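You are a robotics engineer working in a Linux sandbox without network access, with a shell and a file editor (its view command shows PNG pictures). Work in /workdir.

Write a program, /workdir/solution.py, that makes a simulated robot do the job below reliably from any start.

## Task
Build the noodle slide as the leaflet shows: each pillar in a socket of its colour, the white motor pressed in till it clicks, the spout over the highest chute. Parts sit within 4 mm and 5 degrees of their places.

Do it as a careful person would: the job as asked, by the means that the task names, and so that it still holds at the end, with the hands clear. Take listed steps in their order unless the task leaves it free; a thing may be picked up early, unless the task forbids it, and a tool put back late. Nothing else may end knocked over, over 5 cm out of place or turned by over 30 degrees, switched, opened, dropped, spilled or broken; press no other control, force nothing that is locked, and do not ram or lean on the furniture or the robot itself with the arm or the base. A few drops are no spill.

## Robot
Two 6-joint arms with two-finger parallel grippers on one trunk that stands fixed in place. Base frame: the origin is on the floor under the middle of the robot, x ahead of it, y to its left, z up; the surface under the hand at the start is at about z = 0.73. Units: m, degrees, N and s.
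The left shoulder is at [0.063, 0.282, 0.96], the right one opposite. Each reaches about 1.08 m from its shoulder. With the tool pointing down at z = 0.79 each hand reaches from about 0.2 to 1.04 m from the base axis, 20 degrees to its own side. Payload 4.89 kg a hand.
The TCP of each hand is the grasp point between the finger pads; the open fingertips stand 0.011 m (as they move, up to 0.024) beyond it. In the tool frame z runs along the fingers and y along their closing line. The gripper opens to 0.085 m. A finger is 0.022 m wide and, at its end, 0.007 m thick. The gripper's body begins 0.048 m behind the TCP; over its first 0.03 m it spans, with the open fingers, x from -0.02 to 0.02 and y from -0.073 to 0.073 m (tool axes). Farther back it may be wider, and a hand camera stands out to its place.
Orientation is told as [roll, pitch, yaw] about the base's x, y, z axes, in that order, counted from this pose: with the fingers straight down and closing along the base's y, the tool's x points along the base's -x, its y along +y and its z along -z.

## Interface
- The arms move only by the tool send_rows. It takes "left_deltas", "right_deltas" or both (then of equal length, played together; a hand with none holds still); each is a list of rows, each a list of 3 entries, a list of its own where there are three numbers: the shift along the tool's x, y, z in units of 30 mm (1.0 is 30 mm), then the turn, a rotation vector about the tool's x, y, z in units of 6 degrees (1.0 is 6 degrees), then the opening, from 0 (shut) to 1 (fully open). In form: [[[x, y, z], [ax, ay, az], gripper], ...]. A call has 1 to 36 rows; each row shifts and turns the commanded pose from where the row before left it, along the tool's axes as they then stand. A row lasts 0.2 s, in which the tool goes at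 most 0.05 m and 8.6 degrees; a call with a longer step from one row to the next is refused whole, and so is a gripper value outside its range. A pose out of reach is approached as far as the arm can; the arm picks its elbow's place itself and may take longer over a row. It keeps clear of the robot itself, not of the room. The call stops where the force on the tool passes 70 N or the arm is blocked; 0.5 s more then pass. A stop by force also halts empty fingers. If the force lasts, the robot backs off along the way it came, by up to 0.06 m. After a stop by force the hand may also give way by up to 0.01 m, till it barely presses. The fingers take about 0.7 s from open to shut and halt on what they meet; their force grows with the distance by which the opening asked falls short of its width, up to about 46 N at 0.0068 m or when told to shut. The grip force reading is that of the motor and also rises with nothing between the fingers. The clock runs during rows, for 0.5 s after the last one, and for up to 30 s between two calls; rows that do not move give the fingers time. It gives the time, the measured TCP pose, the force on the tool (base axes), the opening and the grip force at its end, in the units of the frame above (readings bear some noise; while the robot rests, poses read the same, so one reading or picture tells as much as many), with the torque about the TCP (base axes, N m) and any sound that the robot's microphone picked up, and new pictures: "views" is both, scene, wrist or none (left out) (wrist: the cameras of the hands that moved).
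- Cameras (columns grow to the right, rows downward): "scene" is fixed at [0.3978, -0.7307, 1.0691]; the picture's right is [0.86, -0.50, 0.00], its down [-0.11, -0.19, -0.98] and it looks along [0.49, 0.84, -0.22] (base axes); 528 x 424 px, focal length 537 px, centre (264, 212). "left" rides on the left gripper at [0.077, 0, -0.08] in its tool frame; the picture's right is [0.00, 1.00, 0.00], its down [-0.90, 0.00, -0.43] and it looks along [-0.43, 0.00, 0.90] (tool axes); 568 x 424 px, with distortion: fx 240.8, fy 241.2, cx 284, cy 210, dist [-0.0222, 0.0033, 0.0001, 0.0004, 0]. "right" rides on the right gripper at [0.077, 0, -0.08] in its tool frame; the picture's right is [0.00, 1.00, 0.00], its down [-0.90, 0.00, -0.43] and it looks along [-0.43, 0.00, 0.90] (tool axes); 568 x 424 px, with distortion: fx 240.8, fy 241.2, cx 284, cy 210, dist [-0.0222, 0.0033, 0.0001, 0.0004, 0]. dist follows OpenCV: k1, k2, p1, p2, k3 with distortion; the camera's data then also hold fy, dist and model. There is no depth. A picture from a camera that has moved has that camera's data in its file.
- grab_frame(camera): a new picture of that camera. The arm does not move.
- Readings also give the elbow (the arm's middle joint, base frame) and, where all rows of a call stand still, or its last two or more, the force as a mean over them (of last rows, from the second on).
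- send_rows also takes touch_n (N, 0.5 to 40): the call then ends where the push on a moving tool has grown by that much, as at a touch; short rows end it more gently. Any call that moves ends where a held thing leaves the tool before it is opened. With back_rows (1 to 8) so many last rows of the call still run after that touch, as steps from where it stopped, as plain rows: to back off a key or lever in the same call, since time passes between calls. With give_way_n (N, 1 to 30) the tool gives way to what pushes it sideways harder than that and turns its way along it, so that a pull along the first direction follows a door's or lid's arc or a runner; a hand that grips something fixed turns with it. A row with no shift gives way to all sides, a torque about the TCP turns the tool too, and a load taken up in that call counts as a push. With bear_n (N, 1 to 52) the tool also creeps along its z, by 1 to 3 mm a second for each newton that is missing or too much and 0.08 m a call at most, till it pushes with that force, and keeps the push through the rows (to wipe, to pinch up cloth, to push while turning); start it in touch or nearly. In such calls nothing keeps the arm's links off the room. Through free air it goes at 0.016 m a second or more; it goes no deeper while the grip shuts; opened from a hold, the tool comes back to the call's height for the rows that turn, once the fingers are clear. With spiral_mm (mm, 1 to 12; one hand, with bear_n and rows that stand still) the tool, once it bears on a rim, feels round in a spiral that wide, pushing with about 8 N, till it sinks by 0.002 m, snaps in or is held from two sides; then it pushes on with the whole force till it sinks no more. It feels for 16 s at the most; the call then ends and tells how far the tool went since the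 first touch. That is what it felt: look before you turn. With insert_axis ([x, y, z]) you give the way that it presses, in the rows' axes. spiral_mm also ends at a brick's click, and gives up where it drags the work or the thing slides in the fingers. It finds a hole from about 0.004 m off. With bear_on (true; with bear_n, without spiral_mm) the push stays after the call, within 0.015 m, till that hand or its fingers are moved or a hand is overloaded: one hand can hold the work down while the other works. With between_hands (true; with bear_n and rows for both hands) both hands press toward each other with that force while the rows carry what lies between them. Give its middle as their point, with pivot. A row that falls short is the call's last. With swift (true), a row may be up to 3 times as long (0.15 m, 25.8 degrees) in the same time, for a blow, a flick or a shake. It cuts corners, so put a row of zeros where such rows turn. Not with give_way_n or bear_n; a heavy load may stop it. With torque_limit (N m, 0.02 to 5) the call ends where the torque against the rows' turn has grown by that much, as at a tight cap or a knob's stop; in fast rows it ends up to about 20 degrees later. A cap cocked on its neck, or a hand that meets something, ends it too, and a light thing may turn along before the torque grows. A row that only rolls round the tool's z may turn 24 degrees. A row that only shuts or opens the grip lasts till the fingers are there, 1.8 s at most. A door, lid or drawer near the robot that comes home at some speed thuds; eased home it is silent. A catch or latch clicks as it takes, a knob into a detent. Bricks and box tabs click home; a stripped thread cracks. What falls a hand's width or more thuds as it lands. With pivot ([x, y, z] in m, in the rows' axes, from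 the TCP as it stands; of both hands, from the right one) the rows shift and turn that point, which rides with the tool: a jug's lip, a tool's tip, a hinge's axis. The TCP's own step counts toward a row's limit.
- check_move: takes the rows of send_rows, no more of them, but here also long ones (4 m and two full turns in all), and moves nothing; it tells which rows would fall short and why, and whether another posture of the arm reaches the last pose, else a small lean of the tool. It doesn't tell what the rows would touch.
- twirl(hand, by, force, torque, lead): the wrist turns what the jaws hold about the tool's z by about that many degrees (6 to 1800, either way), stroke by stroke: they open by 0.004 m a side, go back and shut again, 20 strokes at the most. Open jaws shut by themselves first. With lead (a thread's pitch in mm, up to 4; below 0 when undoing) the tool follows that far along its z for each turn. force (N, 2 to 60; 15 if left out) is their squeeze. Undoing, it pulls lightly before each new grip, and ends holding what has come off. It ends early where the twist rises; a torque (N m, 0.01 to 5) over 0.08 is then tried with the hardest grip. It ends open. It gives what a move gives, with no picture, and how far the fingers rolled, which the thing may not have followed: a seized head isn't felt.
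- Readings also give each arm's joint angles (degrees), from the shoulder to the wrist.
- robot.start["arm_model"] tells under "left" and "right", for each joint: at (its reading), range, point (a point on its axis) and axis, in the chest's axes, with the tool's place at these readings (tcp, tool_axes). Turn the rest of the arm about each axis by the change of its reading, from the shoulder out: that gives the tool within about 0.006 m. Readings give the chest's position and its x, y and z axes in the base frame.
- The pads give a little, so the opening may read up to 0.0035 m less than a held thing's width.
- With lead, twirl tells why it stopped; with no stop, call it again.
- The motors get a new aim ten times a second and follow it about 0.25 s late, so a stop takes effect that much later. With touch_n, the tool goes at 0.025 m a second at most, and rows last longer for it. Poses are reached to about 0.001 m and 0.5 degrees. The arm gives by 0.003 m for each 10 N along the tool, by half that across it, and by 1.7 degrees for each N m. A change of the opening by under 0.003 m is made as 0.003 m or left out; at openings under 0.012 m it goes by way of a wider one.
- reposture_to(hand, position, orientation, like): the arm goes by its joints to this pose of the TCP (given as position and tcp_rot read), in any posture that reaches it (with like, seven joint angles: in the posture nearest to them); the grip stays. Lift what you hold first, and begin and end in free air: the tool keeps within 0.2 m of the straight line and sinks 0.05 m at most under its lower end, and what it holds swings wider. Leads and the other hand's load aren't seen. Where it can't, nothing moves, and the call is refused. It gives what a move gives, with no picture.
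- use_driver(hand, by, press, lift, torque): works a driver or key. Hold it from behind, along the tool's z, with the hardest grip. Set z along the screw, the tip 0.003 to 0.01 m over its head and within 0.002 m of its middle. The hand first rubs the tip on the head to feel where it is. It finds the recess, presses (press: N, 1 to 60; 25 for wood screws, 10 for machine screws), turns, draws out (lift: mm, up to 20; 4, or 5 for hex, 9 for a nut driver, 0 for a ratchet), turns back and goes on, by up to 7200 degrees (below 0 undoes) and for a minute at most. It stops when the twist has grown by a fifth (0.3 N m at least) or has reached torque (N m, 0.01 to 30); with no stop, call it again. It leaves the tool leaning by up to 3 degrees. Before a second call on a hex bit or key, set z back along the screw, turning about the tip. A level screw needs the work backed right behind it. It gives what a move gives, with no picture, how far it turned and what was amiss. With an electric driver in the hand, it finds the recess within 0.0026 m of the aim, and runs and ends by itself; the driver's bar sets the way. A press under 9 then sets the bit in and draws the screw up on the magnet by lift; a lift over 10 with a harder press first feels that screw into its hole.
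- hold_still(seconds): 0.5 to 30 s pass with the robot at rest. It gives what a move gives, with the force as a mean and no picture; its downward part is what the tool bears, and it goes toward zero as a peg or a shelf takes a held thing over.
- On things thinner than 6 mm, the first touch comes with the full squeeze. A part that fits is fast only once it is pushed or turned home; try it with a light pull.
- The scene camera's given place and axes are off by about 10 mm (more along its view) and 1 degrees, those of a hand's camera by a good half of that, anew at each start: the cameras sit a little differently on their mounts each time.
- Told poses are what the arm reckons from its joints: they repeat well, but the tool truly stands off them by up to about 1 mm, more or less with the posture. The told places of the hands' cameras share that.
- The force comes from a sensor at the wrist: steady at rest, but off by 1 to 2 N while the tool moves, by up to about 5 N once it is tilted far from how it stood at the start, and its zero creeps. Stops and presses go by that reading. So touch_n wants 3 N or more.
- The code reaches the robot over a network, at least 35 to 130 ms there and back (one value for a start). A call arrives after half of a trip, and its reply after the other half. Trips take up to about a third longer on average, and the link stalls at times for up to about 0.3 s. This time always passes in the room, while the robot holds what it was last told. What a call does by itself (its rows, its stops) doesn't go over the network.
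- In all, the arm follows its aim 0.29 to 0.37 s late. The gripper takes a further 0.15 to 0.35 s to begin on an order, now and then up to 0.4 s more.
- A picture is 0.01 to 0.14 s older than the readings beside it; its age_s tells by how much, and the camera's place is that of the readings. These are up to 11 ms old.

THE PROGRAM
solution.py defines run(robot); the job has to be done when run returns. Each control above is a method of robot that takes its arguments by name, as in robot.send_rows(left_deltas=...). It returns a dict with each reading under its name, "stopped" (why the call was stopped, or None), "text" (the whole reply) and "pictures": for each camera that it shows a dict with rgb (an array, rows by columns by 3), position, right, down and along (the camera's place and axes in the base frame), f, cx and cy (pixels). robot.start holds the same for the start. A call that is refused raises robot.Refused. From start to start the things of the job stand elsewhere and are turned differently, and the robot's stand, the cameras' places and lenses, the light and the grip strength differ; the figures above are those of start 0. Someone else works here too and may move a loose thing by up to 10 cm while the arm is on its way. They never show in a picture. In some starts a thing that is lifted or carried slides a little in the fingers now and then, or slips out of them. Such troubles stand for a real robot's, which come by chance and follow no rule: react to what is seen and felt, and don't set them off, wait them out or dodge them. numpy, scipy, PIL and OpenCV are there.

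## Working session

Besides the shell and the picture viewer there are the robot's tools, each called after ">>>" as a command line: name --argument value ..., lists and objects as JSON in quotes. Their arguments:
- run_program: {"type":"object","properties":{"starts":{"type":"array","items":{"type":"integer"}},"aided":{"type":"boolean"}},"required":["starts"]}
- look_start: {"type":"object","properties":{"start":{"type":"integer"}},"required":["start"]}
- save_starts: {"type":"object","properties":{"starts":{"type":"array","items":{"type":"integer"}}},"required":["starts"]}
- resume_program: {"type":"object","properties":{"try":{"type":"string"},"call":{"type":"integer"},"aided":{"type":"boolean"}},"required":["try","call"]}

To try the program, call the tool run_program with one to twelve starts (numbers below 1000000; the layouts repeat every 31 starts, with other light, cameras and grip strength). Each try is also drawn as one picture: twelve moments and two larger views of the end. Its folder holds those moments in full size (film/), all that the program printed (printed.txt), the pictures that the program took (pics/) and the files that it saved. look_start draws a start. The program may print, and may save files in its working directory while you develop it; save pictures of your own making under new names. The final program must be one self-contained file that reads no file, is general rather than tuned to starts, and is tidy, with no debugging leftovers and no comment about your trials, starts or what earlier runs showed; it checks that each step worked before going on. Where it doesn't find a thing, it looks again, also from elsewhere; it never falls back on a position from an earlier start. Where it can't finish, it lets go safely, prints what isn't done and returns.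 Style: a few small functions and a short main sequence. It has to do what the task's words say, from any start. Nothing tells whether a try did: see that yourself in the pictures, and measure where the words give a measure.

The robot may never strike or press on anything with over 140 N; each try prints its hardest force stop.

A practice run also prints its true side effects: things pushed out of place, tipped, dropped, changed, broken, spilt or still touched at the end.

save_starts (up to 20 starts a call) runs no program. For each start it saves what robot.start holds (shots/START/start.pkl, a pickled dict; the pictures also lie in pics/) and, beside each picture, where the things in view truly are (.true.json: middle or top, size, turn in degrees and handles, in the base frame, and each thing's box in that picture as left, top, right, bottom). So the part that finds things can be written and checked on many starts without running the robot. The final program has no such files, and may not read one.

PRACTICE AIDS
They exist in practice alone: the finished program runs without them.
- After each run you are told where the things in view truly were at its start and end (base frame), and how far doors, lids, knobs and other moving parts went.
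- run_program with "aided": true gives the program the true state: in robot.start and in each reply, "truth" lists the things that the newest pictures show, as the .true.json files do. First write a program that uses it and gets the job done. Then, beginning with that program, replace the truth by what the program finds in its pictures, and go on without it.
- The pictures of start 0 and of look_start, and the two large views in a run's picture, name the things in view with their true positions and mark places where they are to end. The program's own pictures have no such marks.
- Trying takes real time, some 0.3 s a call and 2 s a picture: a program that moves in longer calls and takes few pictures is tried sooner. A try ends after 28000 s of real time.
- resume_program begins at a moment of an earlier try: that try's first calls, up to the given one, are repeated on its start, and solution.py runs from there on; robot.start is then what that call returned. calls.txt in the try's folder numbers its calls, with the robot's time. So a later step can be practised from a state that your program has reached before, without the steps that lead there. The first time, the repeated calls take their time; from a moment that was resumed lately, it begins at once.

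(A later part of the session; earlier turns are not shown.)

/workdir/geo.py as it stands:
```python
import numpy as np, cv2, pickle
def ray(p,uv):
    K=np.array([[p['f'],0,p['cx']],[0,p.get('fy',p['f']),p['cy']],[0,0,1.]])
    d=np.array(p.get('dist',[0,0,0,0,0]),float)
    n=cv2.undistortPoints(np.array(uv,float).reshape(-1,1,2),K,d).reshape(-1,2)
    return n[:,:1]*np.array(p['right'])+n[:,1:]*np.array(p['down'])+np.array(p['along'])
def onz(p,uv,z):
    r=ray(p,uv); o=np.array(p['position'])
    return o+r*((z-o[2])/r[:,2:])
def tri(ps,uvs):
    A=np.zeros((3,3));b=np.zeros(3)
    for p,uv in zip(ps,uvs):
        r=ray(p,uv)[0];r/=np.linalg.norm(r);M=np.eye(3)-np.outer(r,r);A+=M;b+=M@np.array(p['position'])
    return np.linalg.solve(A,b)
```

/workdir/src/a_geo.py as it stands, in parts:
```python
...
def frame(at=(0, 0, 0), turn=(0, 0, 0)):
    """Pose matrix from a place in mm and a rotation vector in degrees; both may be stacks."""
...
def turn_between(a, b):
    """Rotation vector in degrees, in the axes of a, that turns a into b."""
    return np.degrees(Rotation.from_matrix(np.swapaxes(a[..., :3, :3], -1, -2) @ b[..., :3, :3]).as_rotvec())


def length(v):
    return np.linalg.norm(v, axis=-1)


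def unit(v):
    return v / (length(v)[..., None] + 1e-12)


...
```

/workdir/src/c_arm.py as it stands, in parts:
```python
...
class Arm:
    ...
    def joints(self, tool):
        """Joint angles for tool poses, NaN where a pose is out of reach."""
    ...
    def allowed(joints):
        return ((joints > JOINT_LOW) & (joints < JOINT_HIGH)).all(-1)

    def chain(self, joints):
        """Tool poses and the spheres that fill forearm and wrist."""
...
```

```bash
cd /workdir; cat dev.py; cat off.py; cat solution.py; cat shots/0/pics/000_scene.true.json | head -80
```

```text
import numpy as np, pickle, os, sys
from scipy.spatial.transform import Rotation as Rot
R0=np.diag([-1.,1.,-1.])
def rot(rpy): return Rot.from_euler('xyz',rpy,degrees=True).as_matrix()@R0
CAM=np.array([0.077,0,-0.08])
class B:
    def __init__(s,robot):
        s.r=robot; s.last=robot.start; s.cmd={h:s.pose(h) for h in ('left','right')}; s.g={h:min(1,s.last[h+'_width']/0.085) for h in s.cmd}; s.pics=[]; s.loud=False
    def pose(s,h): return np.array(s.last[h+'_position']),rot(s.last[h+'_tcp_rot'])
    def move(s,h,p=None,R=None,g=None,step=0.045,still=2,**k):
        p0,Ra=s.cmd[h]; p=p0 if p is None else np.array(p,float); R=Ra if R is None else R
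        g=s.g[h] if g is None else g; s.g[h]=g
        rv=Rot.from_matrix(Ra.T@R).as_rotvec()
        n=int(max(1,np.ceil(np.linalg.norm(p-p0)/step),np.ceil(np.degrees(np.linalg.norm(rv))/8)))
        rows=[];Rc=Ra
        for i in range(n):
            rows.append([(Rc.T@(p-p0)/n/0.03).tolist(),(np.degrees(rv)/n/6).tolist(),g]); Rc=Rc@Rot.from_rotvec(rv/n).as_matrix()
        rows+=[[[0,0,0],[0,0,0],g]]*still
        s.last=s.r.send_rows(**{h+'_deltas':rows[:36]},**k)
        q,Q=s.pose(h)
        if not s.last['stopped'] and np.linalg.norm(q-p)>0.003 and not k:
            print('  lag',((q-p)*1000).round(1),repr(s.last['text'].split('time_s')[0])); s.last=s.r.hold_still(seconds=1); q,Q=s.pose(h)
        if k or s.last['stopped'] or not s.last['text'].startswith('time_s') or s.loud or np.linalg.norm(q-p)>0.003: print(h[0],p.round(4),'gf',s.last[h+'_grip_force'],s.last.get('sound'),'err',((q-p)*1000).round(1),np.degrees(Rot.from_matrix(Q@R.T).as_rotvec()).round(1),'F',s.last[h+'_contact_force'],'w',s.last[h+'_width'],s.last['stopped'],s.last['time_s'],repr(s.last['text'].split('time_s')[0]))
        s.cmd[h]=(p,R) if not s.last['stopped'] and np.linalg.norm(q-p)<0.004 else (q,Q)
        return s.last
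    def snap(s,h,tag=''):
        r=s.r.grab_frame(camera=h)
        p=dict(r['pictures'][h]); p['hand']=h; p['tag']=tag; p['truth']=r.get('truth'); p['read']={k:v for k,v in s.last.items() if k not in('pictures','truth')}
        if h!='scene': p['tcp'],p['R']=s.pose(h)
        s.pics.append(p); return p
    def view(s,h,q,d,yaw=0,lean=0,tag=''):
        R=rot([0,25.5-lean,yaw]); al=R@np.array([-0.43,0,0.903])
        s.move(h,np.array(q)-d*al-R@CAM,R); return s.snap(h,tag)
    def save(s,n='p.pkl'): pickle.dump(s.pics,open(n,'wb'))
    def grip(s,h,w):
        s.loud=True; s.move(h,g=w/0.085,still=7); s.loud=False
def tubp(x,y,z,T=(0.78275,0.18385,6.05)):
    a=np.radians(T[2]);return np.array([T[0]+(x*np.cos(a)-y*np.sin(a))/1e3,T[1]+(x*np.sin(a)+y*np.cos(a))/1e3,z])
"""offline measuring: parametric solids fitted to picture edges"""
import numpy as np, cv2, pickle
from scipy.spatial.transform import Rotation as Rot
from scipy.optimize import least_squares
np.set_printoptions(precision=2,suppress=True,linewidth=170)
INF=9.
def frame(p=(0,0,0),rv=(0,0,0)):
    T=np.eye(4);T[:3,:3]=Rot.from_rotvec(rv).as_matrix();T[:3,3]=p;return T
def ap(T,P): return P@T[:3,:3].T+T[:3,3]
def cyl(r,z0,z1,at=(0,0,0),rv=(0,0,0),half=False,edge=True):
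    return (frame(np.array(at)/1e3,np.radians(rv)),np.array([-r,-r,z0])/1e3,np.array([0 if half else r,r,z1])/1e3,r/1e3,edge)
def box(lo,hi,at=(0,0,0),rv=(0,0,0),edge=True):
    return (frame(np.array(at)/1e3,np.radians(rv)),np.array(lo)/1e3,np.array(hi)/1e3,INF,edge)
def place(T,S): return [(T@s[0],)+s[1:] for s in S]
def cast(o,D,S):
    best=np.full(len(D),INF)
    for T,lo,hi,r,_ in S:
        oo=(o-T[:3,3])@T[:3,:3];d=D@T[:3,:3]+1e-12
        a,b=(lo-oo)/d,(hi-oo)/d
        t0,t1=np.minimum(a,b).max(1),np.maximum(a,b).min(1)
        A=(d[:,:2]**2).sum(1);B=d[:,:2]@oo[:2];disc=B*B-A*(oo[:2]@oo[:2]-r*r);q=np.sqrt(np.maximum(disc,0))
        t0=np.maximum(t0,(-B-q)/A);t1=np.minimum(t1,(-B+q)/A)
        best=np.where((disc>0)&(t0<t1)&(t0>0),np.minimum(best,t0),best)
    return best
def outline(S,eye):
    Ps,Ts=[],[]
    for T,lo,hi,r,e in S:
        if not e: continue
        P,D=[],[]
        def line(a,b,n=14):
            a=np.array(a);b=np.array(b);P.append(a+np.linspace(.08,.92,n)[:,None]*(b-a));D.append(np.tile((b-a)/np.linalg.norm(b-a),(n,1)))
        zs=[hi[2]] if hi[2]-lo[2]<6e-4 else [lo[2],hi[2]]
        if r<INF:
            a=np.linspace(0,2*np.pi,36,endpoint=False) if hi[0]>0 else np.linspace(np.pi/2,1.5*np.pi,14)
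            for z in zs:
                P.append(np.c_[r*np.cos(a),r*np.sin(a),0*a+z]);D.append(np.c_[-np.sin(a),np.cos(a),0*a])
            o=(eye-T[:3,3])@T[:3,:3];d=np.hypot(*o[:2])
            if len(zs)>1:
              for sg in(-1,1):
                b=np.arctan2(o[1],o[0])+sg*np.arccos(min(1,r/d));x,y=r*np.cos(b),r*np.sin(b)
                if d<r*1.2 or x>hi[0]: x=y=5.
                line((x,y,lo[2]),(x,y,hi[2]),10)
        else:
            for k in range(3):
                if hi[k]-lo[k]<6e-4: continue
                i,j=[m for m in range(3) if m!=k]
                for u in ([hi[i]] if hi[i]-lo[i]<6e-4 else [lo[i],hi[i]]):
                    for v in ([hi[j]] if hi[j]-lo[j]<6e-4 else [lo[j],hi[j]]):
                        a=lo.copy();a[i]=u;a[j]=v;b=a.copy();b[k]=hi[k];line(a,b)
        Ps.append(ap(T,np.vstack(P)));Ts.append(np.vstack(D)@T[:3,:3].T)
    return np.vstack(Ps),np.vstack(Ts)
al=np.arctan2(0.43,0.903)
MOUNT=np.eye(4);MOUNT[:3,:3]=np.array([[0,1,0],[-np.cos(al),0,-np.sin(al)],[-np.sin(al),0,np.cos(al)]]).T;MOUNT[:3,3]=[.077,0,-.08]
class V:
    def __init__(s,p,usetcp=False):
        s.p=p;s.hand=p['hand'];T=np.eye(4)
        if usetcp: T[:3,:3]=p['R'];T[:3,3]=p['tcp'];T=T@MOUNT
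        else:
            T[:3,:3]=Rot.from_matrix(np.array([p['right'],p['down'],p['along']]).T).as_matrix();T[:3,3]=p['position']
        s.told=T;s.img=cv2.GaussianBlur(p['rgb'].astype(np.float32)+12,(0,0),0.6)
        s.mask=np.zeros(p['rgb'].shape[:2],np.uint8)
        if p['read'][s.hand+'_width']>.08:
          for q in([[190,258],[192,300],[150,385],[140,395],[420,395],[365,310],[362,250],[395,248],[470,330],[568,360],[568,424],[0,424],[0,350],[100,315],[165,250]],): cv2.fillPoly(s.mask,[np.array(q)],1)
    def pose(s,x): 
        h=s.hand[0];return frame([x.get(h+'o'+k,0)/1e3 for k in 'xyz'])@s.told@frame([x.get(h+k,0)/1e3 for k in 'xyz'],np.radians([x.get(h+'r'+k,0) for k in 'xyz']))
    def proj(s,P,x):
        T=s.pose(x);c=(P-T[:3,3])@T[:3,:3];n=c[:,:2]/np.maximum(c[:,2:],1e-3);r2=(n**2).sum(1,keepdims=True);p=s.p;k=p['dist'];h=s.hand[0]
        m=n*(1+(k[0]+x.get(h+'k',0)/100)*r2+k[1]*r2*r2)+np.c_[2*k[2]*n[:,0]*n[:,1]+k[3]*(r2[:,0]+2*n[:,0]**2),k[2]*(r2[:,0]+2*n[:,1]**2)+2*k[3]*n[:,0]*n[:,1]]
        return m*[p['f']+x.get(h+'f',0),p['fy']+x.get(h+'f',0)]+[p['cx']+x.get(h+'cx',0),p['cy']+x.get(h+'cy',0)]
def visible(v,S,x,others=()):
    eye=v.pose(x)[:3,3];P,T=outline(S,eye);uv=v.proj(P,x);t=v.proj(P+1e-4*T,x)-uv;n=np.c_[-t[:,1],t[:,0]];ln=np.linalg.norm(n,axis=1,keepdims=True);n/=ln+1e-12
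    D=P-eye;d=np.linalg.norm(D,axis=1);side=np.cross(D,T);side/=np.linalg.norm(side,axis=1,keepdims=True)+1e-12
    hit=[cast(eye,(D+sg*side*3e-4)/d[:,None],list(S)+list(others)) for sg in(-1,1)]
    ok=(np.maximum(*hit)>d-1.2e-3)&(uv>5).all(1)&(uv<[562,418]).all(1)&(d<1)
    ok[ok]&=v.mask[uv[ok,1].astype(int),uv[ok,0].astype(int)]==0
    return np.flatnonzero(ok),uv[ok],n[ok]
def search(v,uv,n,R):
    s=np.arange(-R-1,R+1.01,.25);t=np.c_[n[:,1],-n[:,0]]
    prof=0
    for k in(-1,0,1):
        q=(uv[:,None]+k*t[:,None]+s[None,:,None]*n[:,None]).astype(np.float32);prof=prof+cv2.remap(v.img,q[...,0],q[...,1],cv2.INTER_CUBIC)/3
    g=(prof[:,4:]-prof[:,:-4])/prof.mean(1,keepdims=True);g=g-0.5*g.mean(2,keepdims=True);g=np.linalg.norm(g,axis=2);s=s[2:-2]
    pk=(g[:,1:-1]>=g[:,2:])&(g[:,1:-1]>g[:,:-2]);sc=np.where(pk,np.sqrt(g[:,1:-1])*np.exp(-.5*(s[1:-1]/(R*.6))**2),0);j=sc.argmax(1)+1;i=np.arange(len(j))
    a,b,c=g[i,j-1],g[i,j],g[i,j+1];off=s[j]+.25*.5*(a-c)/np.minimum(a-2*b+c,-1e-9)
    return off,np.where(sc.max(1)>0,np.clip((b-.015)/.06,0,1),0)
def fit(model,views,x,free,radii=(6,4,3,2,2),others=(),quiet=False):
    x=dict(x);names=list(free)
    for k in names: x.setdefault(k,0.)
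    x0=np.array([x[k] for k in names]);sg=np.array([free[k] for k in names])
    for R in radii:
        M=[];S=model(x)
        for v in views:
            i,uv,n=visible(v,S,x,others)
            if len(i)==0: continue
            off,w=search(v,uv,n,R);M.append((v,i,uv+off[:,None]*n,n,w))
        def res(z):
            y={**x,**dict(zip(names,z))};S=model(y)
            return np.concatenate([w*((v.proj(outline(S,v.pose(y)[:3,3])[0][i],y)-q)*n).sum(1) for v,i,q,n,w in M]+[(z-x0)/sg*.3])
        z=np.array([x[k] for k in names]);r=res(z);J=np.array([(res(z+1e-3*e)-r)/1e-3 for e in np.eye(len(z))]).T;dz=0*z
        for it in range(8):
            e=r+J@dz;w=1/(1+(e/(R*.2))**2);w[-len(z):]=1;dz=-np.linalg.solve((J.T*w)@J,(J.T*w)@r)
        x.update(zip(names,z+dz))
    ww=np.concatenate([m[4] for m in M]);e=e[:len(ww)]
    sd=np.sqrt(np.diag(np.linalg.inv((J.T*w)@J)))*.3
    if not quiet: print('mad',round(np.median(np.abs(e[ww>.9])),3),len(e),' '.join(f'{k}={x[k]:.2f}'+(f'({s:.1f})' if s>.15 else '') for k,s in zip(names,sd)))
    return x
def draw(views,S,x,name='v/a.png',size=420,cols=4,others=(),gain=1.0):
    out=[]
    for v in views:
        i,uv,n=visible(v,S,x,others)
        if len(i)==0: continue
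        c=(uv.min(0)+uv.max(0))/2;h=(uv.max(0)-uv.min(0)).max()*.58+5;k=size/2/h
        A=np.array([[k,0,size/2-k*c[0]],[0,k,size/2-k*c[1]]]);im=cv2.warpAffine(v.p['rgb'][...,::-1].copy(),A,(size,size),flags=cv2.INTER_CUBIC)
        im=np.clip(im*(gain*110./np.median(im[im>0])*.8),0,255).astype(np.uint8)
        for q in uv*k+A[:,2]: cv2.circle(im,(int(q[0]*8),int(q[1]*8)),7,(255,0,255),-1,cv2.LINE_AA,3)
        out.append(im)
    while len(out)%cols: out.append(out[0]*0)
    cv2.imwrite(name,np.vstack([np.hstack(out[i:i+cols]) for i in range(0,len(out),cols)]))
def posed(x,k): return frame([x[k+'X']/1e3,x[k+'Y']/1e3,x[k+'Z']/1e3],[0,0,np.radians(x.get(k+'yaw',0))])@frame(rv=np.radians([0,x.get(k+'pitch',0),0]))@frame(rv=np.radians([x.get(k+'roll',0),0,0]))
import sys; sys.path.insert(0,'/workdir')
from dev import *
def short(r): print({k:v for k,v in r.items() if k not in('text','pictures') and 'joint' not in k and 'chest' not in k and 'elbow' not in k})
def run(robot):
    b=B(robot); L,R='left','right'
    b.move(R,[0.55,-0.3,1.05])
    print('motor')
    b.move(L,[0.6141,0.4357,0.86],rot([0,0,0])); b.move(L,[0.6141,0.4357,0.775]); b.grip(L,0); b.move(L,[0.6141,0.4357,0.86])
    b.move(L,tubp(-118,85,0.86),rot([0,0,6])); b.move(L,tubp(-118,85,0.80))
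    b.move(L,tubp(-118,85,0.77),touch_n=10,step=0.002,still=0)
    for f in (15,25,35,45):
        b.last=robot.send_rows(left_deltas=[[[0,0,0],[0,0,0],0]]*8,bear_n=f); r=b.last; print(f,r['left_position'],r['left_mean force'],r['text'].split('chest axes')[1][60:])
    short(r); b.cmd[L]=b.pose(L)
    b.move(L,b.cmd[L][0]+[0,0,0.01],touch_n=10,step=0.002,still=0)
    b.grip(L,0.06); b.move(L,tubp(-118,85,0.88)); b.grip(L,0.085); b.snap(L,'motor'); b.view(L,tubp(-118,85,0.77),0.17,0,50,'motor'); b.view(L,tubp(-118,85,0.77),0.17,-70,50,'motor')
    b.move(L,[0.6,0.4,1.05],rot([0,0,0]))
    for src,dst in [([0.722,-0.1253],(-10,-85)),([0.722,-0.2453],(60,-85))]:
        b.move(R,src+[0.95],rot([0,0,0])); b.grip(R,0.045); b.move(R,src+[0.826]); b.grip(R,0); b.move(R,src+[0.95]); b.move(R,[0.7,0.05,0.95])
        b.move(R,tubp(*dst,0.93)); b.move(R,tubp(*dst,0.86)); b.move(R,tubp(*dst,0.82),touch_n=15,step=0.002,still=0); b.grip(R,0.045); b.move(R,tubp(*dst,0.95)); b.move(R,[0.7,0.05,0.95])
    b.move(R,[0.55,-0.3,1.05])
    print('chute')
    b.move(L,[0.7193,0.45,0.9],rot([0,0,89.5])); b.grip(L,0.056); b.move(L,[0.7193,0.45,0.792]); b.grip(L,0); b.move(L,[0.7193,0.45,0.95])
    b.move(L,tubp(33,-85,0.95),rot([0,0,6]));b.move(L,tubp(33,-85,0.90)); b.snap(L,'hchute')
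    b.move(L,tubp(33,-85,0.86),touch_n=15,step=0.002,still=0); b.grip(L,0.056); b.move(L,tubp(33,-85,0.97)); b.grip(L,0.085)
    b.view(L,tubp(33,-85,0.86),0.22,0,25,'chute'); b.view(L,tubp(33,-85,0.86),0.22,-85,45,'chute'); b.view(L,tubp(33,-85,0.86),0.22,-60,55,'chute')
    b.move(L,[0.6,0.4,1.05],rot([0,0,0]))
    print('riser')
    b.move(R,[0.798,-0.1253,1.0],rot([0,0,0])); b.grip(R,0.045); b.move(R,[0.798,-0.1253,0.853]); b.grip(R,0); b.move(R,[0.798,-0.1253,1.0]); b.move(R,[0.6,-0.12,1.05]); b.snap(R,'hriser')
    b.view(L,[0.6,-0.12,0.98],0.2,-80,90,'oriser');b.view(L,[0.6,-0.12,0.98],0.2,-55,80,'oriser'); b.move(L,[0.5,0.5,1.1],rot([0,0,0]))
    b.move(R,tubp(-118,85,1.0)); b.move(R,tubp(-118,85,0.915)); b.snap(R,'hriser'); b.move(R,tubp(-118,85,0.87),touch_n=15,step=0.002,still=0); b.grip(R,0.045); b.move(R,tubp(-118,85,1.0)); b.grip(R,0.085)
    print('dish')
    Rd=Rot.from_euler('ZY',[71,41.5],degrees=True).as_matrix(); c=np.array([0.7173,0.0118,0.761])-0.007*Rd[:,2]
    b.move(R,[0.68,0.0,1.0]); b.move(R,[c[0],c[1],0.9],rot([0,0,71])); b.grip(R,0.075); b.snap(R,'dish'); b.move(R,c+[0,0,0.008]); b.grip(R,0); b.move(R,[c[0],c[1],0.9]); b.snap(R,'hdish')
    b.move(R,[0.6,-0.12,1.05],rot([0,0,0])); b.snap(R,'hdish')
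    b.view(L,[0.6,-0.12,1.04],0.2,-80,90,'odish');b.view(L,[0.6,-0.12,1.04],0.2,-50,100,'odish')
    b.move(R,[0.6,-0.12,1.05],rot([0,0,60])); b.snap(L,'odish'); b.move(R,[0.6,-0.12,1.05],rot([0,0,130])); b.snap(L,'odish')
    b.save()
{"time_s": 0.0, "things": [{"name": "noodle slide tub", "centre": [0.783, 0.184, 0.748], "size": [0.316, 0.276, 0.036], "yaw": 6.0, "tilt": 0, "foot_top_z": [0.73, 0.766], "box": [86, 234, 302, 321]}, {"name": "blue-banded pillar", "centre": [0.874, -0.065, 0.83], "size": [0.024, 0.024, 0.191], "yaw": -90.0, "tilt": 0, "foot_top_z": [0.735, 0.926], "box": [302, 191, 319, 298]}, {"name": "blue-banded pillar", "centre": [0.874, -0.245, 0.83], "size": [0.024, 0.024, 0.191], "yaw": -90.0, "tilt": 0, "foot_top_z": [0.735, 0.926], "box": [381, 211, 406, 341]}, {"name": "bamboo chute", "centre": [0.72, 0.461, 0.768], "size": [0.192, 0.042, 0.063], "yaw": -91.0, "tilt": 0, "foot_top_z": [0.737, 0.8], "box": [97, 211, 139, 248]}, {"name": "white-banded pillar", "centre": [0.798, -0.065, 0.807], "size": [0.024, 0.024, 0.144], "yaw": -90.0, "tilt": 0, "foot_top_z": [0.735, 0.879], "box": [261, 226, 277, 308]}, {"name": "white-banded pillar", "centre": [0.874, -0.185, 0.807], "size": [0.024, 0.024, 0.144], "yaw": -90.0, "tilt": 0, "foot_top_z": [0.735, 0.879], "box": [352, 237, 371, 325]}, {"name": "bamboo chute", "centre": [0.79, 0.46, 0.768], "size": [0.192, 0.042, 0.063], "yaw": -91.0, "tilt": 0, "foot_top_z": [0.737, 0.8], "box": [126, 208, 170, 243]}, {"name": "yellow-banded pillar", "centre": [0.722, -0.125, 0.783], "size": [0.024, 0.024, 0.097], "yaw": -90.0, "tilt": 0, "foot_top_z": [0.735, 0.832], "box": [235, 276, 254, 334]}, {"name": "yellow-banded pillar", "centre": [0.722, -0.245, 0.783], "size": [0.024, 0.024, 0.097], "yaw": -90.0, "tilt":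 0, "foot_top_z": [0.735, 0.832], "box": [284, 304, 306, 372]}, {"name": "bamboo chute", "centre": [0.86, 0.459, 0.768], "size": [0.192, 0.042, 0.063], "yaw": -91.0, "tilt": 0, "foot_top_z": [0.737, 0.8], "box": [153, 205, 200, 239]}, {"name": "red-banded pillar", "centre": [0.99, -0.203, 0.755], "size": [0.024, 0.024, 0.05], "yaw": 65.0, "tilt": 0, "foot_top_z": [0.73, 0.78], "box": [417, 292, 436, 330]}, {"name": "red-banded pillar", "centre": [0.98, -0.268, 0.755], "size": [0.024, 0.024, 0.05], "yaw": 67.0, "tilt": 0, "foot_top_z": [0.73, 0.78], "box": [448, 308, 469, 348]}, {"name": "bamboo chute", "centre": [0.93, 0.459, 0.768], "size": [0.192, 0.042, 0.063], "yaw": -91.0, "tilt": 0, "foot_top_z": [0.737, 0.8], "box": [180, 203, 227, 235]}, {"name": "riser pipe", "centre": [0.798, -0.125, 0.798], "size": [0.028, 0.028, 0.122], "yaw": -90.0, "tilt": 0, "foot_top_z": [0.737, 0.859], "box": [281, 248, 302, 320]}, {"name": "riser pipe", "centre": [0.798, -0.245, 0.798], "size": [0.028, 0.028, 0.122], "yaw": -90.0, "tilt": 0, "foot_top_z": [0.737, 0.859], "box": [334, 271, 359, 355]}, {"name": "noodle basket", "centre": [0.638, 0.556, 0.75], "size": [0.058, 0.058, 0.04], "yaw": 35.0, "tilt": 0, "foot_top_z": [0.73, 0.77], "box": [58, 226, 84, 243]}]}
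```

View /workdir/start0/pics/000_scene.png

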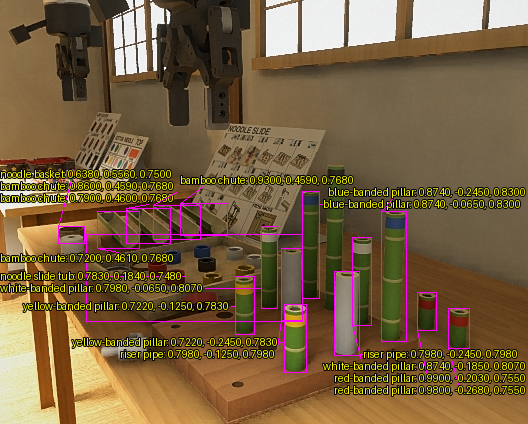

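```bash
cd /workdir; python -c "
import pickle,numpy as np,cv2
P=pickle.load(open('runs/006_start0/p.pkl','rb'))
idx=[0,3,8,10,14,18,19,20,21]
ims=[P[i]['rgb'][...,::-1] for i in idx]
cv2.imwrite('v/a.png',np.vstack([np.hstack(ims[i:i+3]) for i in (0,3,6)]))
print({k:(v if k not in('rgb','read') else None) for k,v in P[0].items()})
S=pickle.load(open('shots/0/start.pkl','rb'))
print(S.keys()); print({k:v for k,v in S['pictures']['left'].items() if k!='rgb'});print({k:v for k,v in S['pictures']['scene'].items() if k!='rgb'})
"; cat t7.py t8.py
```

```text
{'position': array([0.7733, 0.1879, 1.044 ]), 'right': array([ 1.0e-04,  1.0e+00, -2.8e-03]), 'down': array([ 9.999e-01, -1.000e-04,  1.480e-02]), 'along': array([ 0.0148, -0.0028, -0.9999]), 'f': 240.8, 'cx': 284.0, 'cy': 210.0, 'fy': 241.2, 'dist': array([-0.0222,  0.0033,  0.0001,  0.0004,  0.    ]), 'model': 'radial', 'age_s': 0.037, 'rgb': None, 'hand': 'left', 'tag': 'tub', 'truth': [{'name': 'noodle slide tub', 'centre': [0.783, 0.184, 0.748], 'size': [0.316, 0.276, 0.036], 'yaw': 6.0, 'tilt': 0, 'foot_top_z': [0.73, 0.766]}, {'name': 'blue-banded pillar', 'centre': [0.874, -0.065, 0.83], 'size': [0.024, 0.024, 0.191], 'yaw': -90.0, 'tilt': 0, 'foot_top_z': [0.735, 0.926]}, {'name': 'blue-banded pillar', 'centre': [0.874, -0.245, 0.83], 'size': [0.024, 0.024, 0.191], 'yaw': -90.0, 'tilt': 0, 'foot_top_z': [0.735, 0.926]}, {'name': 'bamboo chute', 'centre': [0.72, 0.461, 0.768], 'size': [0.192, 0.042, 0.063], 'yaw': -91.0, 'tilt': 0, 'foot_top_z': [0.737, 0.8]}, {'name': 'white-banded pillar', 'centre': [0.798, -0.065, 0.807], 'size': [0.024, 0.024, 0.144], 'yaw': -90.0, 'tilt': 0, 'foot_top_z': [0.735, 0.879]}, {'name': 'white-banded pillar', 'centre': [0.874, -0.185, 0.807], 'size': [0.024, 0.024, 0.144], 'yaw':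 -90.0, 'tilt': 0, 'foot_top_z': [0.735, 0.879]}, {'name': 'bamboo chute', 'centre': [0.79, 0.46, 0.768], 'size': [0.192, 0.042, 0.063], 'yaw': -91.0, 'tilt': 0, 'foot_top_z': [0.737, 0.8]}, {'name': 'yellow-banded pillar', 'centre': [0.722, -0.125, 0.783], 'size': [0.024, 0.024, 0.097], 'yaw': -90.0, 'tilt': 0, 'foot_top_z': [0.735, 0.832]}, {'name': 'yellow-banded pillar', 'centre': [0.722, -0.245, 0.783], 'size': [0.024, 0.024, 0.097], 'yaw': -90.0, 'tilt': 0, 'foot_top_z': [0.735, 0.832]}, {'name': 'bamboo chute', 'centre': [0.86, 0.459, 0.768], 'size': [0.192, 0.042, 0.063], 'yaw': -91.0, 'tilt': 0, 'foot_top_z': [0.737, 0.8]}, {'name': 'red-banded pillar', 'centre': [0.99, -0.203, 0.755], 'size': [0.024, 0.024, 0.05], 'yaw': 65.0, 'tilt': 0, 'foot_top_z': [0.73, 0.78]}, {'name': 'red-banded pillar', 'centre': [0.98, -0.268, 0.755], 'size': [0.024, 0.024, 0.05], 'yaw': 67.0, 'tilt': 0, 'foot_top_z': [0.73, 0.78]}, {'name': 'bamboo chute', 'centre': [0.93, 0.459, 0.768], 'size': [0.192, 0.042, 0.063], 'yaw': -91.0, 'tilt': 0, 'foot_top_z': [0.737, 0.8]}, {'name': 'riser pipe', 'centre': [0.798, -0.125, 0.798], 'size': [0.028, 0.028, 0.122], 'yaw': -90.0, 'tilt': 0, 'foot_top_z': [0.737, 0.859]}, {'name': 'riser pipe', 'centre': [0.798, -0.245, 0.798], 'size': [0.028, 0.028, 0.122], 'yaw': -90.0, 'tilt': 0, 'foot_top_z': [0.737, 0.859]}, {'name': 'noodle basket', 'centre': [0.638, 0.556, 0.75], 'size': [0.058, 0.058, 0.04], 'yaw': 35.0, 'tilt': 0, 'foot_top_z': [0.73, 0.77]}], 'read': None, 'tcp': array([0.8103, 0.1882, 0.9383]), 'R': array([[-0.90923472,  0.00101878, -0.41628257],
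       [ 0.00158692,  0.99999822, -0.00101878],
       [ 0.41628079, -0.00158692, -0.90923472]])}
dict_keys(['stopped', 'text', 'time_s', 'left_position', 'left_tcp_rot', 'left_contact_force', 'left_torque', 'left_width', 'left_grip_force', 'left_joint angles', 'left_elbow', 'right_position', 'right_tcp_rot', 'right_contact_force', 'right_torque', 'right_width', 'right_grip_force', 'right_joint angles', 'right_elbow', 'chest position', 'chest axes', 'pictures', 'arm_model'])
{'position': array([0.5355, 0.2979, 1.1555]), 'right': array([-5.0e-04,  1.0e+00, -1.6e-03]), 'down': array([0.9031, 0.0011, 0.4294]), 'along': array([ 0.4294, -0.0012, -0.9031]), 'f': 240.8, 'cx': 284.0, 'cy': 210.0, 'fy': 241.2, 'dist': array([-0.0222,  0.0033,  0.0001,  0.0004,  0.    ]), 'model': 'radial', 'age_s': 0.033}
{'position': array([ 0.3978, -0.7307,  1.0691]), 'right': array([ 0.8648, -0.5021,  0.    ]), 'down': array([-0.1088, -0.1874, -0.9762]), 'along': array([ 0.4902,  0.8442, -0.2167]), 'f': 537.2, 'cx': 264.0, 'cy': 212.0, 'age_s': 0.051}
from t5 import *
z=pickle.load(open('x_all2.pkl','rb'))
Q=pickle.load(open('runs/008_start0/p.pkl','rb'));W=[V(p) for p in Q]
print([(i,p['tag']) for i,p in enumerate(Q)])
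f=lambda s,sg=3:{k:sg for k in s.split()}
def dish(x): return place(posed(x,'d'),[cyl(x['dr'],-x['dh'],0),cyl(x['dr2'],0,.02),cyl(x['st'],-x['sz'],-x['dh']),cyl(x['dp'],-x['dz'],-x['sz'])])
z.update(dr=28,dr2=25,dh=16,st=9,sz=26,dp=5.8,dz=40,dyaw=71,dpitch=41)
z=fit(dish,[Vs[i] for i in(0,1,7,17,18,19,20,21)],z,f('dX dY dZ dr dh dr2')|f('dyaw dpitch',20),(6,4,3,3,2,2))
idx=[i for i,p in enumerate(Q) if p['tag'] in('odish',)]+[i for i,p in enumerate(Q) if p['tag'] in('oriser',)][:1]+[i for i,p in enumerate(Q) if p['tag'] in('hdish',)][:1]
ims=[cv2.resize(cv2.convertScaleAbs(Q[i]['rgb'][y:y+260,154:414,::-1],alpha=1.6),None,fx=2.2,fy=2.2,interpolation=cv2.INTER_CUBIC) for i,y in zip(idx,[150]*4+[100,164])]
cv2.imwrite('v/a.png',np.vstack([np.hstack(ims[:3]),np.hstack(ims[3:])]))
from t5 import *
import geo
z=pickle.load(open('x_all2.pkl','rb'))
Q=pickle.load(open('runs/008_start0/p.pkl','rb'));W=[V(p) for p in Q]
f=lambda s,sg=3:{k:sg for k in s.split()}
def dish(x): return place(posed(x,'d'),[cyl(x['dr'],-.1,0),cyl(x['dr1'],-x['dh'],-x['dh']+.1),cyl(x['dr1']-.5,-x['dh'],-1,edge=False),cyl(x['dr2'],0,.02),cyl(16,-x['dh']-2,-x['dh'],edge=False),cyl(x['dp'],-x['dz'],-x['sz'])])
z.update(dr=28,dr1=27,dr2=25,dh=16,sz=21,dp=5.8,dz=35,dyaw=71,dpitch=41,dX=717,dY=12,dZ=761)
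z=fit(dish,[Vs[i] for i in(0,1,7,17,18,19,20,21)]+[W[11]],z,f('dX dY dZ dr dr1 dh dr2')|f('dyaw dpitch',20),(4,3,3,2,2),quiet=False)
def tool(p,h='right'):
    T=np.eye(4);T[:3,3]=p['read'][h+'_position'];T[:3,:3]=Rot.from_euler('xyz',p['read'][h+'_tcp_rot'],degrees=True).as_matrix()@np.diag([-1,1,-1.]);return T
vs=[]
for i in(12,13,14,15,16,17):
    v=V(Q[i]);v.mask[:]=0;v.told=np.linalg.inv(tool(Q[i]))@v.told;v.told=np.diag([-1,1,-1,1.])@v.told;vs.append(v)
z.update(dX=4.6,dY=0,dZ=-3,dyaw=0,dpitch=41)
fing=[box((-11,s*28-(s<0)*9,-20),(11,s*28+(s>0)*9,60)) for s in(1,-1)]
z=fit(dish,vs,z,f('dX dY dZ dyaw dpitch'),(8,6,4,3),others=fing)
z=fit(dish,vs,z,f('dX dY dZ dyaw dpitch dr dr1 dh dr2 dp dz sz'),(6,4,3,3,2,2),others=fing)
draw(vs,dish(z),z,size=330,cols=6,others=fing,gain=1.2);top=cv2.imread('v/a.png')
L=pickle.load(open('runs/004_start0/leaf.pkl','rb'))
def tr(l):
    ps=[]
    for i,uv in l:
        v=V(dict(L[i],hand='left',read={'left_width':0}));T=v.pose(z);ps.append(dict(L[i],right=T[:3,0],down=T[:3,1],along=T[:3,2],position=T[:3,3]))
    return 1e3*geo.tri(ps,[(567-uv[0],423-uv[1]) for i,uv in l])
print('top right',tr([(1,(1055-568,161)),(0,(1497-1136,154)),(5,(1502-1136,458-424))]))
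def onz(v,uv,h): T=v.pose(z);return 1e3*geo.onz(dict(v.p,right=T[:3,0],down=T[:3,1],along=T[:3,2],position=T[:3,3]),uv,h)
v=lambda i:V(dict(L[i],hand='left',read={'left_width':0}))
print('bottom',onz(v(8),[(567-157,423-(1229-848))],.732),onz(v(6),[(567-(1520-1136),423-(1187-848))],.732))
print('chute rack',onz(Vs[10],[(130+(662-600)/3,130+140/3),(130+(1298-600)/3,130+148/3)],.752),onz(Vs[13],[(1236-1136,1040-848),(1541-1136,1000-848)],.752))
```

View /workdir/v/a.png

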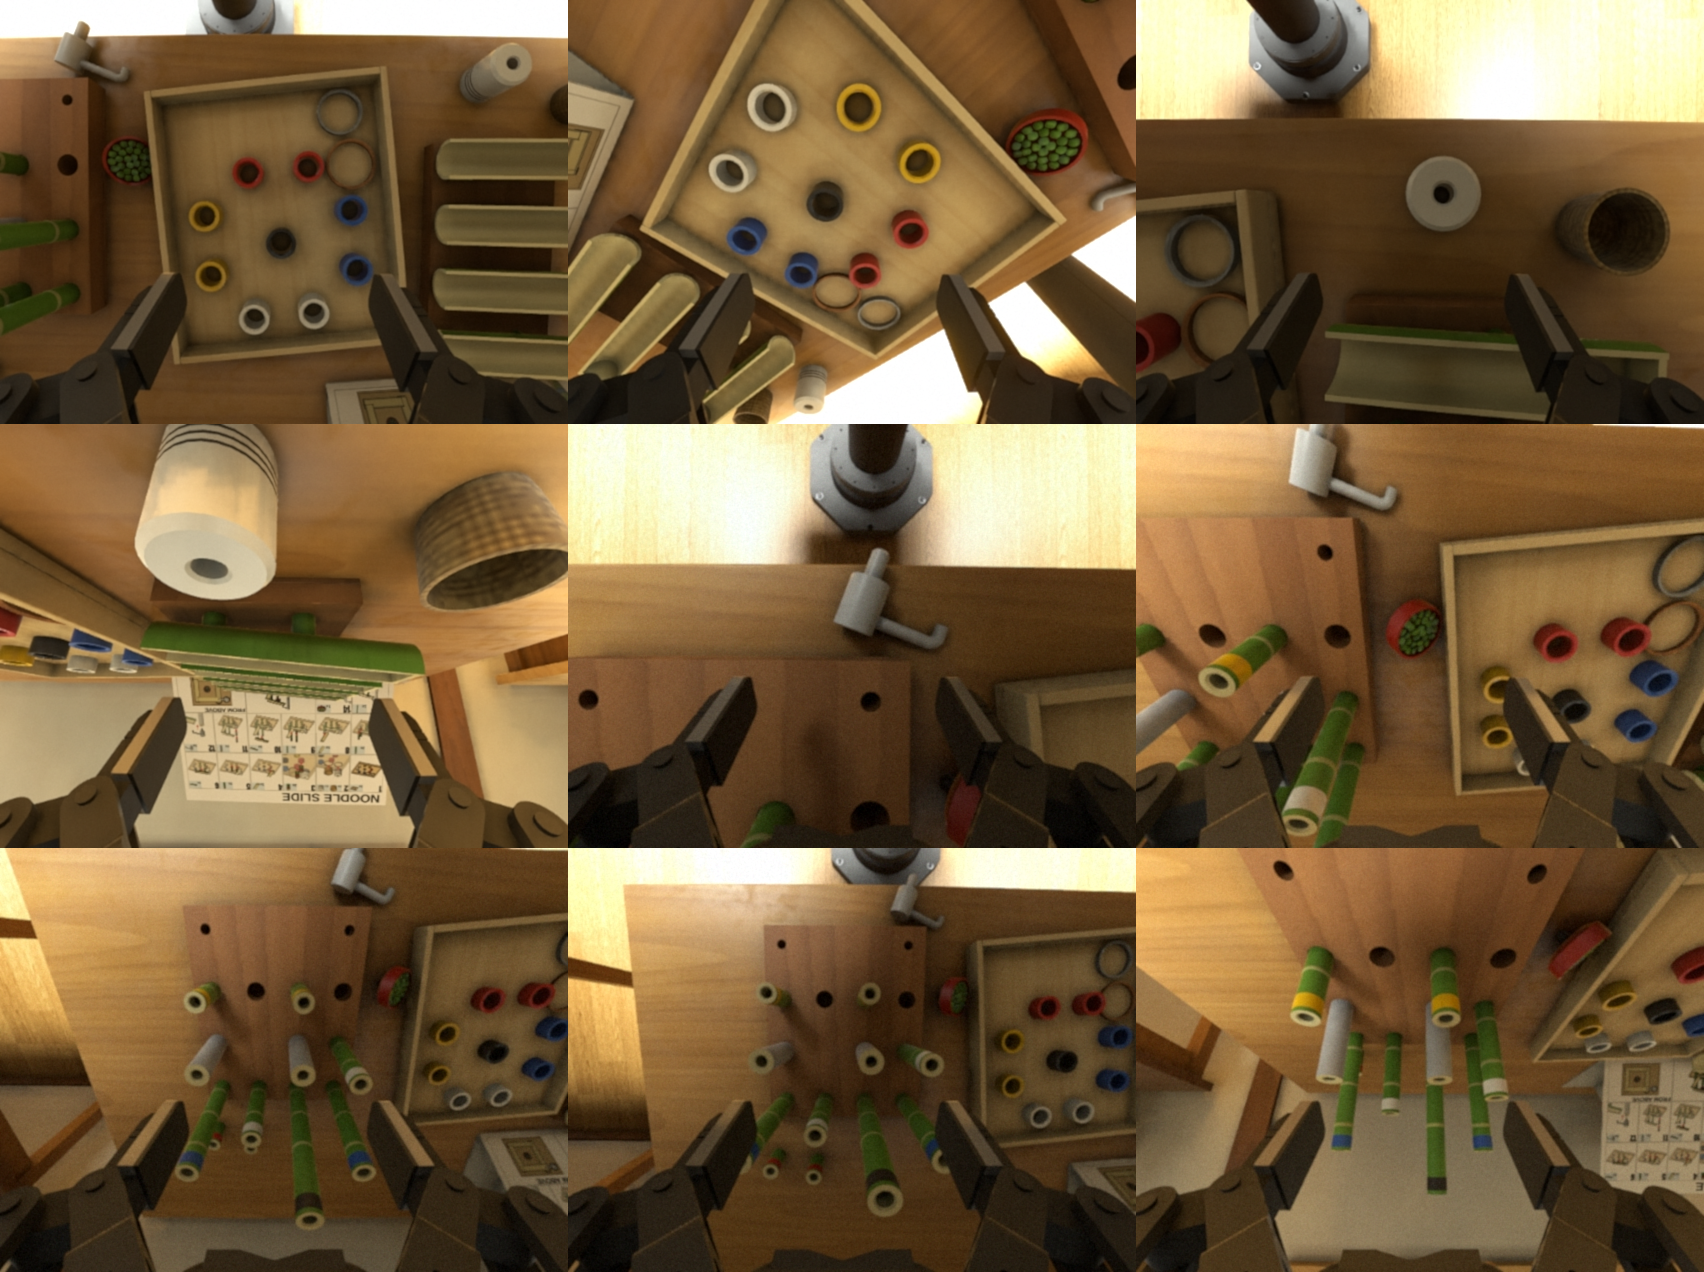

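```bash
cd /workdir; cat > build.py <<'E'
"""build.py [dev file]: joins src/*.py into solution.py; a dev file is appended for practice runs"""
import glob,sys
txt=''.join(open(f).read() for f in sorted(glob.glob('/workdir/src/*.py')))
open('/workdir/core.py','w').write(txt)
if len(sys.argv)>1 and sys.argv[1]=='-': sys.exit()
if len(sys.argv)>1: txt+='\n\n'+open(sys.argv[1]).read()
open('/workdir/solution.py','w').write(txt)
print(len(txt.splitlines()),'lines')
E
cat > d_survey.py <<'E'
import pickle,time
def tool_of(r,s):
    T=np.eye(4);T[:3,:3]=Rotation.from_euler('xyz',r[s+'_tcp_rot'],degrees=True).as_matrix()@TOOL_DOWN[:3,:3];T[:3,3]=r[s+'_position'];return T
def at(x,y,z,yaw=0,pitch=0): return frame((x,y,z),(0,0,yaw))@frame(turn=(0,pitch,0))@TOOL_DOWN
def poses_for(side,arm,tub):
    s=1 if side=='left' else -1; inner,outer=(180,500) if s>0 else (-80,-380)
    P=[at(560,outer,1050,-s*10),at(850,outer,1050,-s*25),at(800,inner,1050),at(560,inner,1050)]
    for yaw in (s*70,0,-s*65,-s*125):
        for back in (60,100,140,180,220):
          best=None
          for pitch in (10,20,0,-10):
            d=np.array([np.cos(np.radians(yaw)),np.sin(np.radians(yaw))]);u=unit(tub-arm.base[:2])
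            p=tub/MM-d*60-u*(back-60);T=at(p[0],p[1],1040,yaw,pitch)
            if arm.allowed(arm.joints(T)) and arm.joints(T)[2]>.4: best=T;break
          if best is not None: P.append(best);break
    return P+[at(450,s*600,1150)]
def run(robot):
    r=robot.start;out=[];t0=time.time()
    tub=np.array([t for t in r['truth'] if 'tub' in t['name']][0]['centre'][:2])
    def keep(p,s,tag): out.append(dict(p,hand=s,tool=tool_of(r,s),width=r[s+'_width'],tag=tag))
    for s in('left','right'): keep(r['pictures'][s],s,'start')
    for s in('right','left'):
        arm=Arm(s,robot.start)
        P=poses_for(s,arm,tub)
        if s=='right':
            a=tool_of(r,'left');d=a[:3,:3].T@(np.array([.5,.55,1.12])-a[:3,3])/.03/8
            r=robot.send_rows(left_deltas=[[d.tolist(),[0,0,0],1]]*8)
        for i,T in enumerate(P):
            a=tool_of(r,s);q0,q1=arm.joints(a),arm.joints(T)
            for n in range(2,80):
                W=arm.chain(np.linspace(q0,q1,n))[0];W[0]=a
                sh=np.einsum('nij,ni->nj',W[:-1,:3,:3],W[1:,:3,3]-W[:-1,:3,3]);tu=turn_between(W[:-1],W[1:])
                if length(sh).max()<.047 and length(tu).max()<8.3:break
            rows=[[(x/.03).tolist(),(y/6).tolist(),1] for x,y in zip(sh,tu)]+[[[0,0,0],[0,0,0],1]]*2
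            for k in range(0,len(rows),36): r=robot.send_rows(**{s+'_deltas':rows[k:k+36]})
            b=tool_of(r,s);e=length(b[:3,3]-T[:3,3])*1e3
            if e>2.5 or r['stopped'] or W[:,2,3].min()<1.02: print(s,i,'err',round(e,1),r['stopped'],W[:,2,3].min())
            if i<len(P)-1: keep(robot.grab_frame(camera=s)['pictures'][s],s,'survey' if i<4 else 'tub')
    pickle.dump(dict(views=out,start={k:v for k,v in robot.start.items() if k!='pictures'}),open('survey.pkl','wb'))
    print('done',r['time_s'],round(time.time()-t0))
E
python build.py d_survey.py; python - <<'E'
import sys;sys.path.insert(0,'/workdir')
from solution import *
import json
for k in range(31):
    S=pickle.load(open(f'/workdir/shots/{k}/start.pkl','rb'))
    tr=[t for c in('scene','left','right') for t in json.load(open(f'/workdir/shots/{k}/pics/000_{c}.true.json'))['things'] if 'tub' in t['name']]
    tub=np.array(tr[0]['centre'][:2]);o=[]
    for s in('left','right'):
        arm=Arm(s,S);P=poses_for(s,arm,tub);Q=arm.joints(np.array([tool_of(S,s)]+P))
        o+=[len(P),arm.allowed(Q).all(),min(arm.chain(np.linspace(a,b,20))[0][:,2,3].min() for a,b in zip(Q,Q[1:])).round(3)]
    print(k,tub,tr[0]['yaw'],S['left_position'],S['right_position'],*o)
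E
```

```text
245 lines
0 [0.783 0.184] 6.0 [0.6126, 0.2982, 1.0745] [0.6132, -0.2279, 1.0513] 9 True 1.039 9 True 1.037
1 [ 0.618 -0.006] -90.0 [0.5491, 0.1131, 1.0407] [0.6285, -0.4243, 1.0139] 9 True 1.039 9 True 1.014
2 [0.768 0.156] -89.0 [0.5667, 0.2928, 1.0524] [0.6556, -0.2579, 1.0168] 9 True 1.039 9 True 1.017
3 [ 0.67  -0.039] -93.0 [0.5503, 0.1091, 1.0386] [0.5534, -0.445, 1.0335] 9 True 1.039 9 True 1.034
4 [0.845 0.115] -90.0 [0.5526, 0.2363, 1.0606] [0.6546, -0.272, 1.0681] 9 True 1.039 9 True 1.037
5 [0.767 0.06 ] -89.0 [0.6555, 0.1433, 0.995] [0.5706, -0.3768, 1.0244] 9 True 0.995 9 True 1.024
6 [0.676 0.037] -95.0 [0.6493, 0.2304, 0.9984] [0.5711, -0.3246, 1.0766] 9 True 0.998 9 True 1.039
7 [ 0.71  -0.055] -91.0 [0.5454, 0.13, 0.9938] [0.5948, -0.3533, 1.0102] 9 True 0.994 9 True 1.01
8 [0.745 0.017] -74.0 [0.5477, 0.1189, 0.988] [0.614, -0.2816, 0.9764] 9 True 0.988 9 True 0.976
9 [0.755 0.065] -179.0 [0.66, 0.3108, 1.046] [0.5308, -0.1804, 1.0639] 9 True 1.039 9 True 1.037
10 [0.72 0.01] -90.0 [0.5432, 0.1385, 1.0366] [0.6868, -0.3959, 1.0406] 9 True 1.037 9 True 1.039
11 [0.71  0.075] -90.0 [0.6744, 0.2202, 1.0364] [0.6302, -0.2886, 1.0776] 9 True 1.036 9 True 1.039
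12 [0.833 0.133] -86.0 [0.6196, 0.3353, 1.0215] [0.5292, -0.1854, 0.9857] 9 True 1.021 9 True 0.986
13 [ 0.702 -0.007] -93.0 [0.5441, 0.135, 1.072] [0.6721, -0.4053, 1.0448] 9 True 1.039 9 True 1.039
14 [0.746 0.061] -84.0 [0.668, 0.262, 1.0496] [0.6411, -0.3654, 1.0165] 9 True 1.039 9 True 1.016
15 [0.67 0.11] -90.0 [0.5219, 0.2041, 0.9739] [0.5549, -0.215, 0.997] 9 True 0.974 9 True 0.997
16 [0.828 0.093] 2.0 [0.5273, 0.1908, 1.0633] [0.5007, -0.2514, 1.0644] 9 True 1.039 9 True 1.034
17 [0.682 0.082] -90.0 [0.5427, 0.1383, 0.988] [0.5221, -0.2028, 0.9938] 9 True 0.988 9 True 0.994
18 [0.67 0.16] -90.0 [0.6659, 0.4292, 1.0259] [0.5199, -0.21, 1.0333] 9 True 1.026 9 True 1.033
19 [0.699 0.059] -88.0 [0.6742, 0.2785, 1.0326] [0.6139, -0.2508, 1.0377] 9 True 1.033 9 True 1.038
20 [0.802 0.022] -84.0 [0.6571, 0.1377, 1.0193] [0.5933, -0.3724, 1.038] 9 True 1.019 9 True 1.038
21 [0.704 0.018] 80.0 [0.5439, 0.1357, 1.0501] [0.5453, -0.3147, 1.0807] 9 True 1.039 9 True 1.039
22 [0.701 0.143] -91.0 [0.5897, 0.3365, 1.0562] [0.5238, -0.1994, 1.0349] 9 True 1.039 9 True 1.035
23 [0.84  0.185] -97.0 [0.7177, 0.2826, 0.9908] [0.6614, -0.2667, 1.0699] 9 True 0.991 9 True 1.037
24 [0.639 0.014] -89.0 [0.6124, 0.1301, 0.9809] [0.5153, -0.3852, 0.9943] 9 True 0.981 9 True 0.994
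25 [0.675 0.02 ] 103.0 [0.5884, 0.1892, 1.0376] [0.641, -0.3759, 0.9977] 9 True 1.038 9 True 0.998
26 [ 0.756 -0.038] -88.0 [0.5478, 0.1168, 1.0662] [0.5157, -0.4523, 1.0509] 9 True 1.039 9 True 1.039
27 [0.764 0.174] 10.0 [0.6081, 0.3297, 1.0047] [0.62, -0.2329, 0.9815] 9 True 1.005 9 True 0.982
28 [0.788 0.159] -87.0 [0.6675, 0.3534, 0.9786] [0.7029, -0.2395, 0.9889] 9 True 0.979 9 True 0.989
29 [0.77 0.01] -90.0 [0.5503, 0.1071, 1.0545] [0.5685, -0.4209, 1.0684] 9 True 1.039 9 True 1.039
30 [ 0.853 -0.017] -95.0 [0.6689, 0.2485, 1.0674] [0.57, -0.289, 1.0088] 9 True 1.037 9 True 1.009
```

```bash
cd /workdir; python - <<'E'
s=open('d_survey.py').read()
s=s.replace("""    for s in('right','left'):
        arm""","""    r=robot.send_rows(**{s+'_deltas':[[[0,0,(r[s+'_position'][2]-1.07)/.03/3],[0,0,0],1]]*3 for s in('left','right')})
    for s in('right','left'):
        arm""")
open('d_survey.py','w').write(s)
E
python build.py d_survey.py
```

```text
246 lines
```

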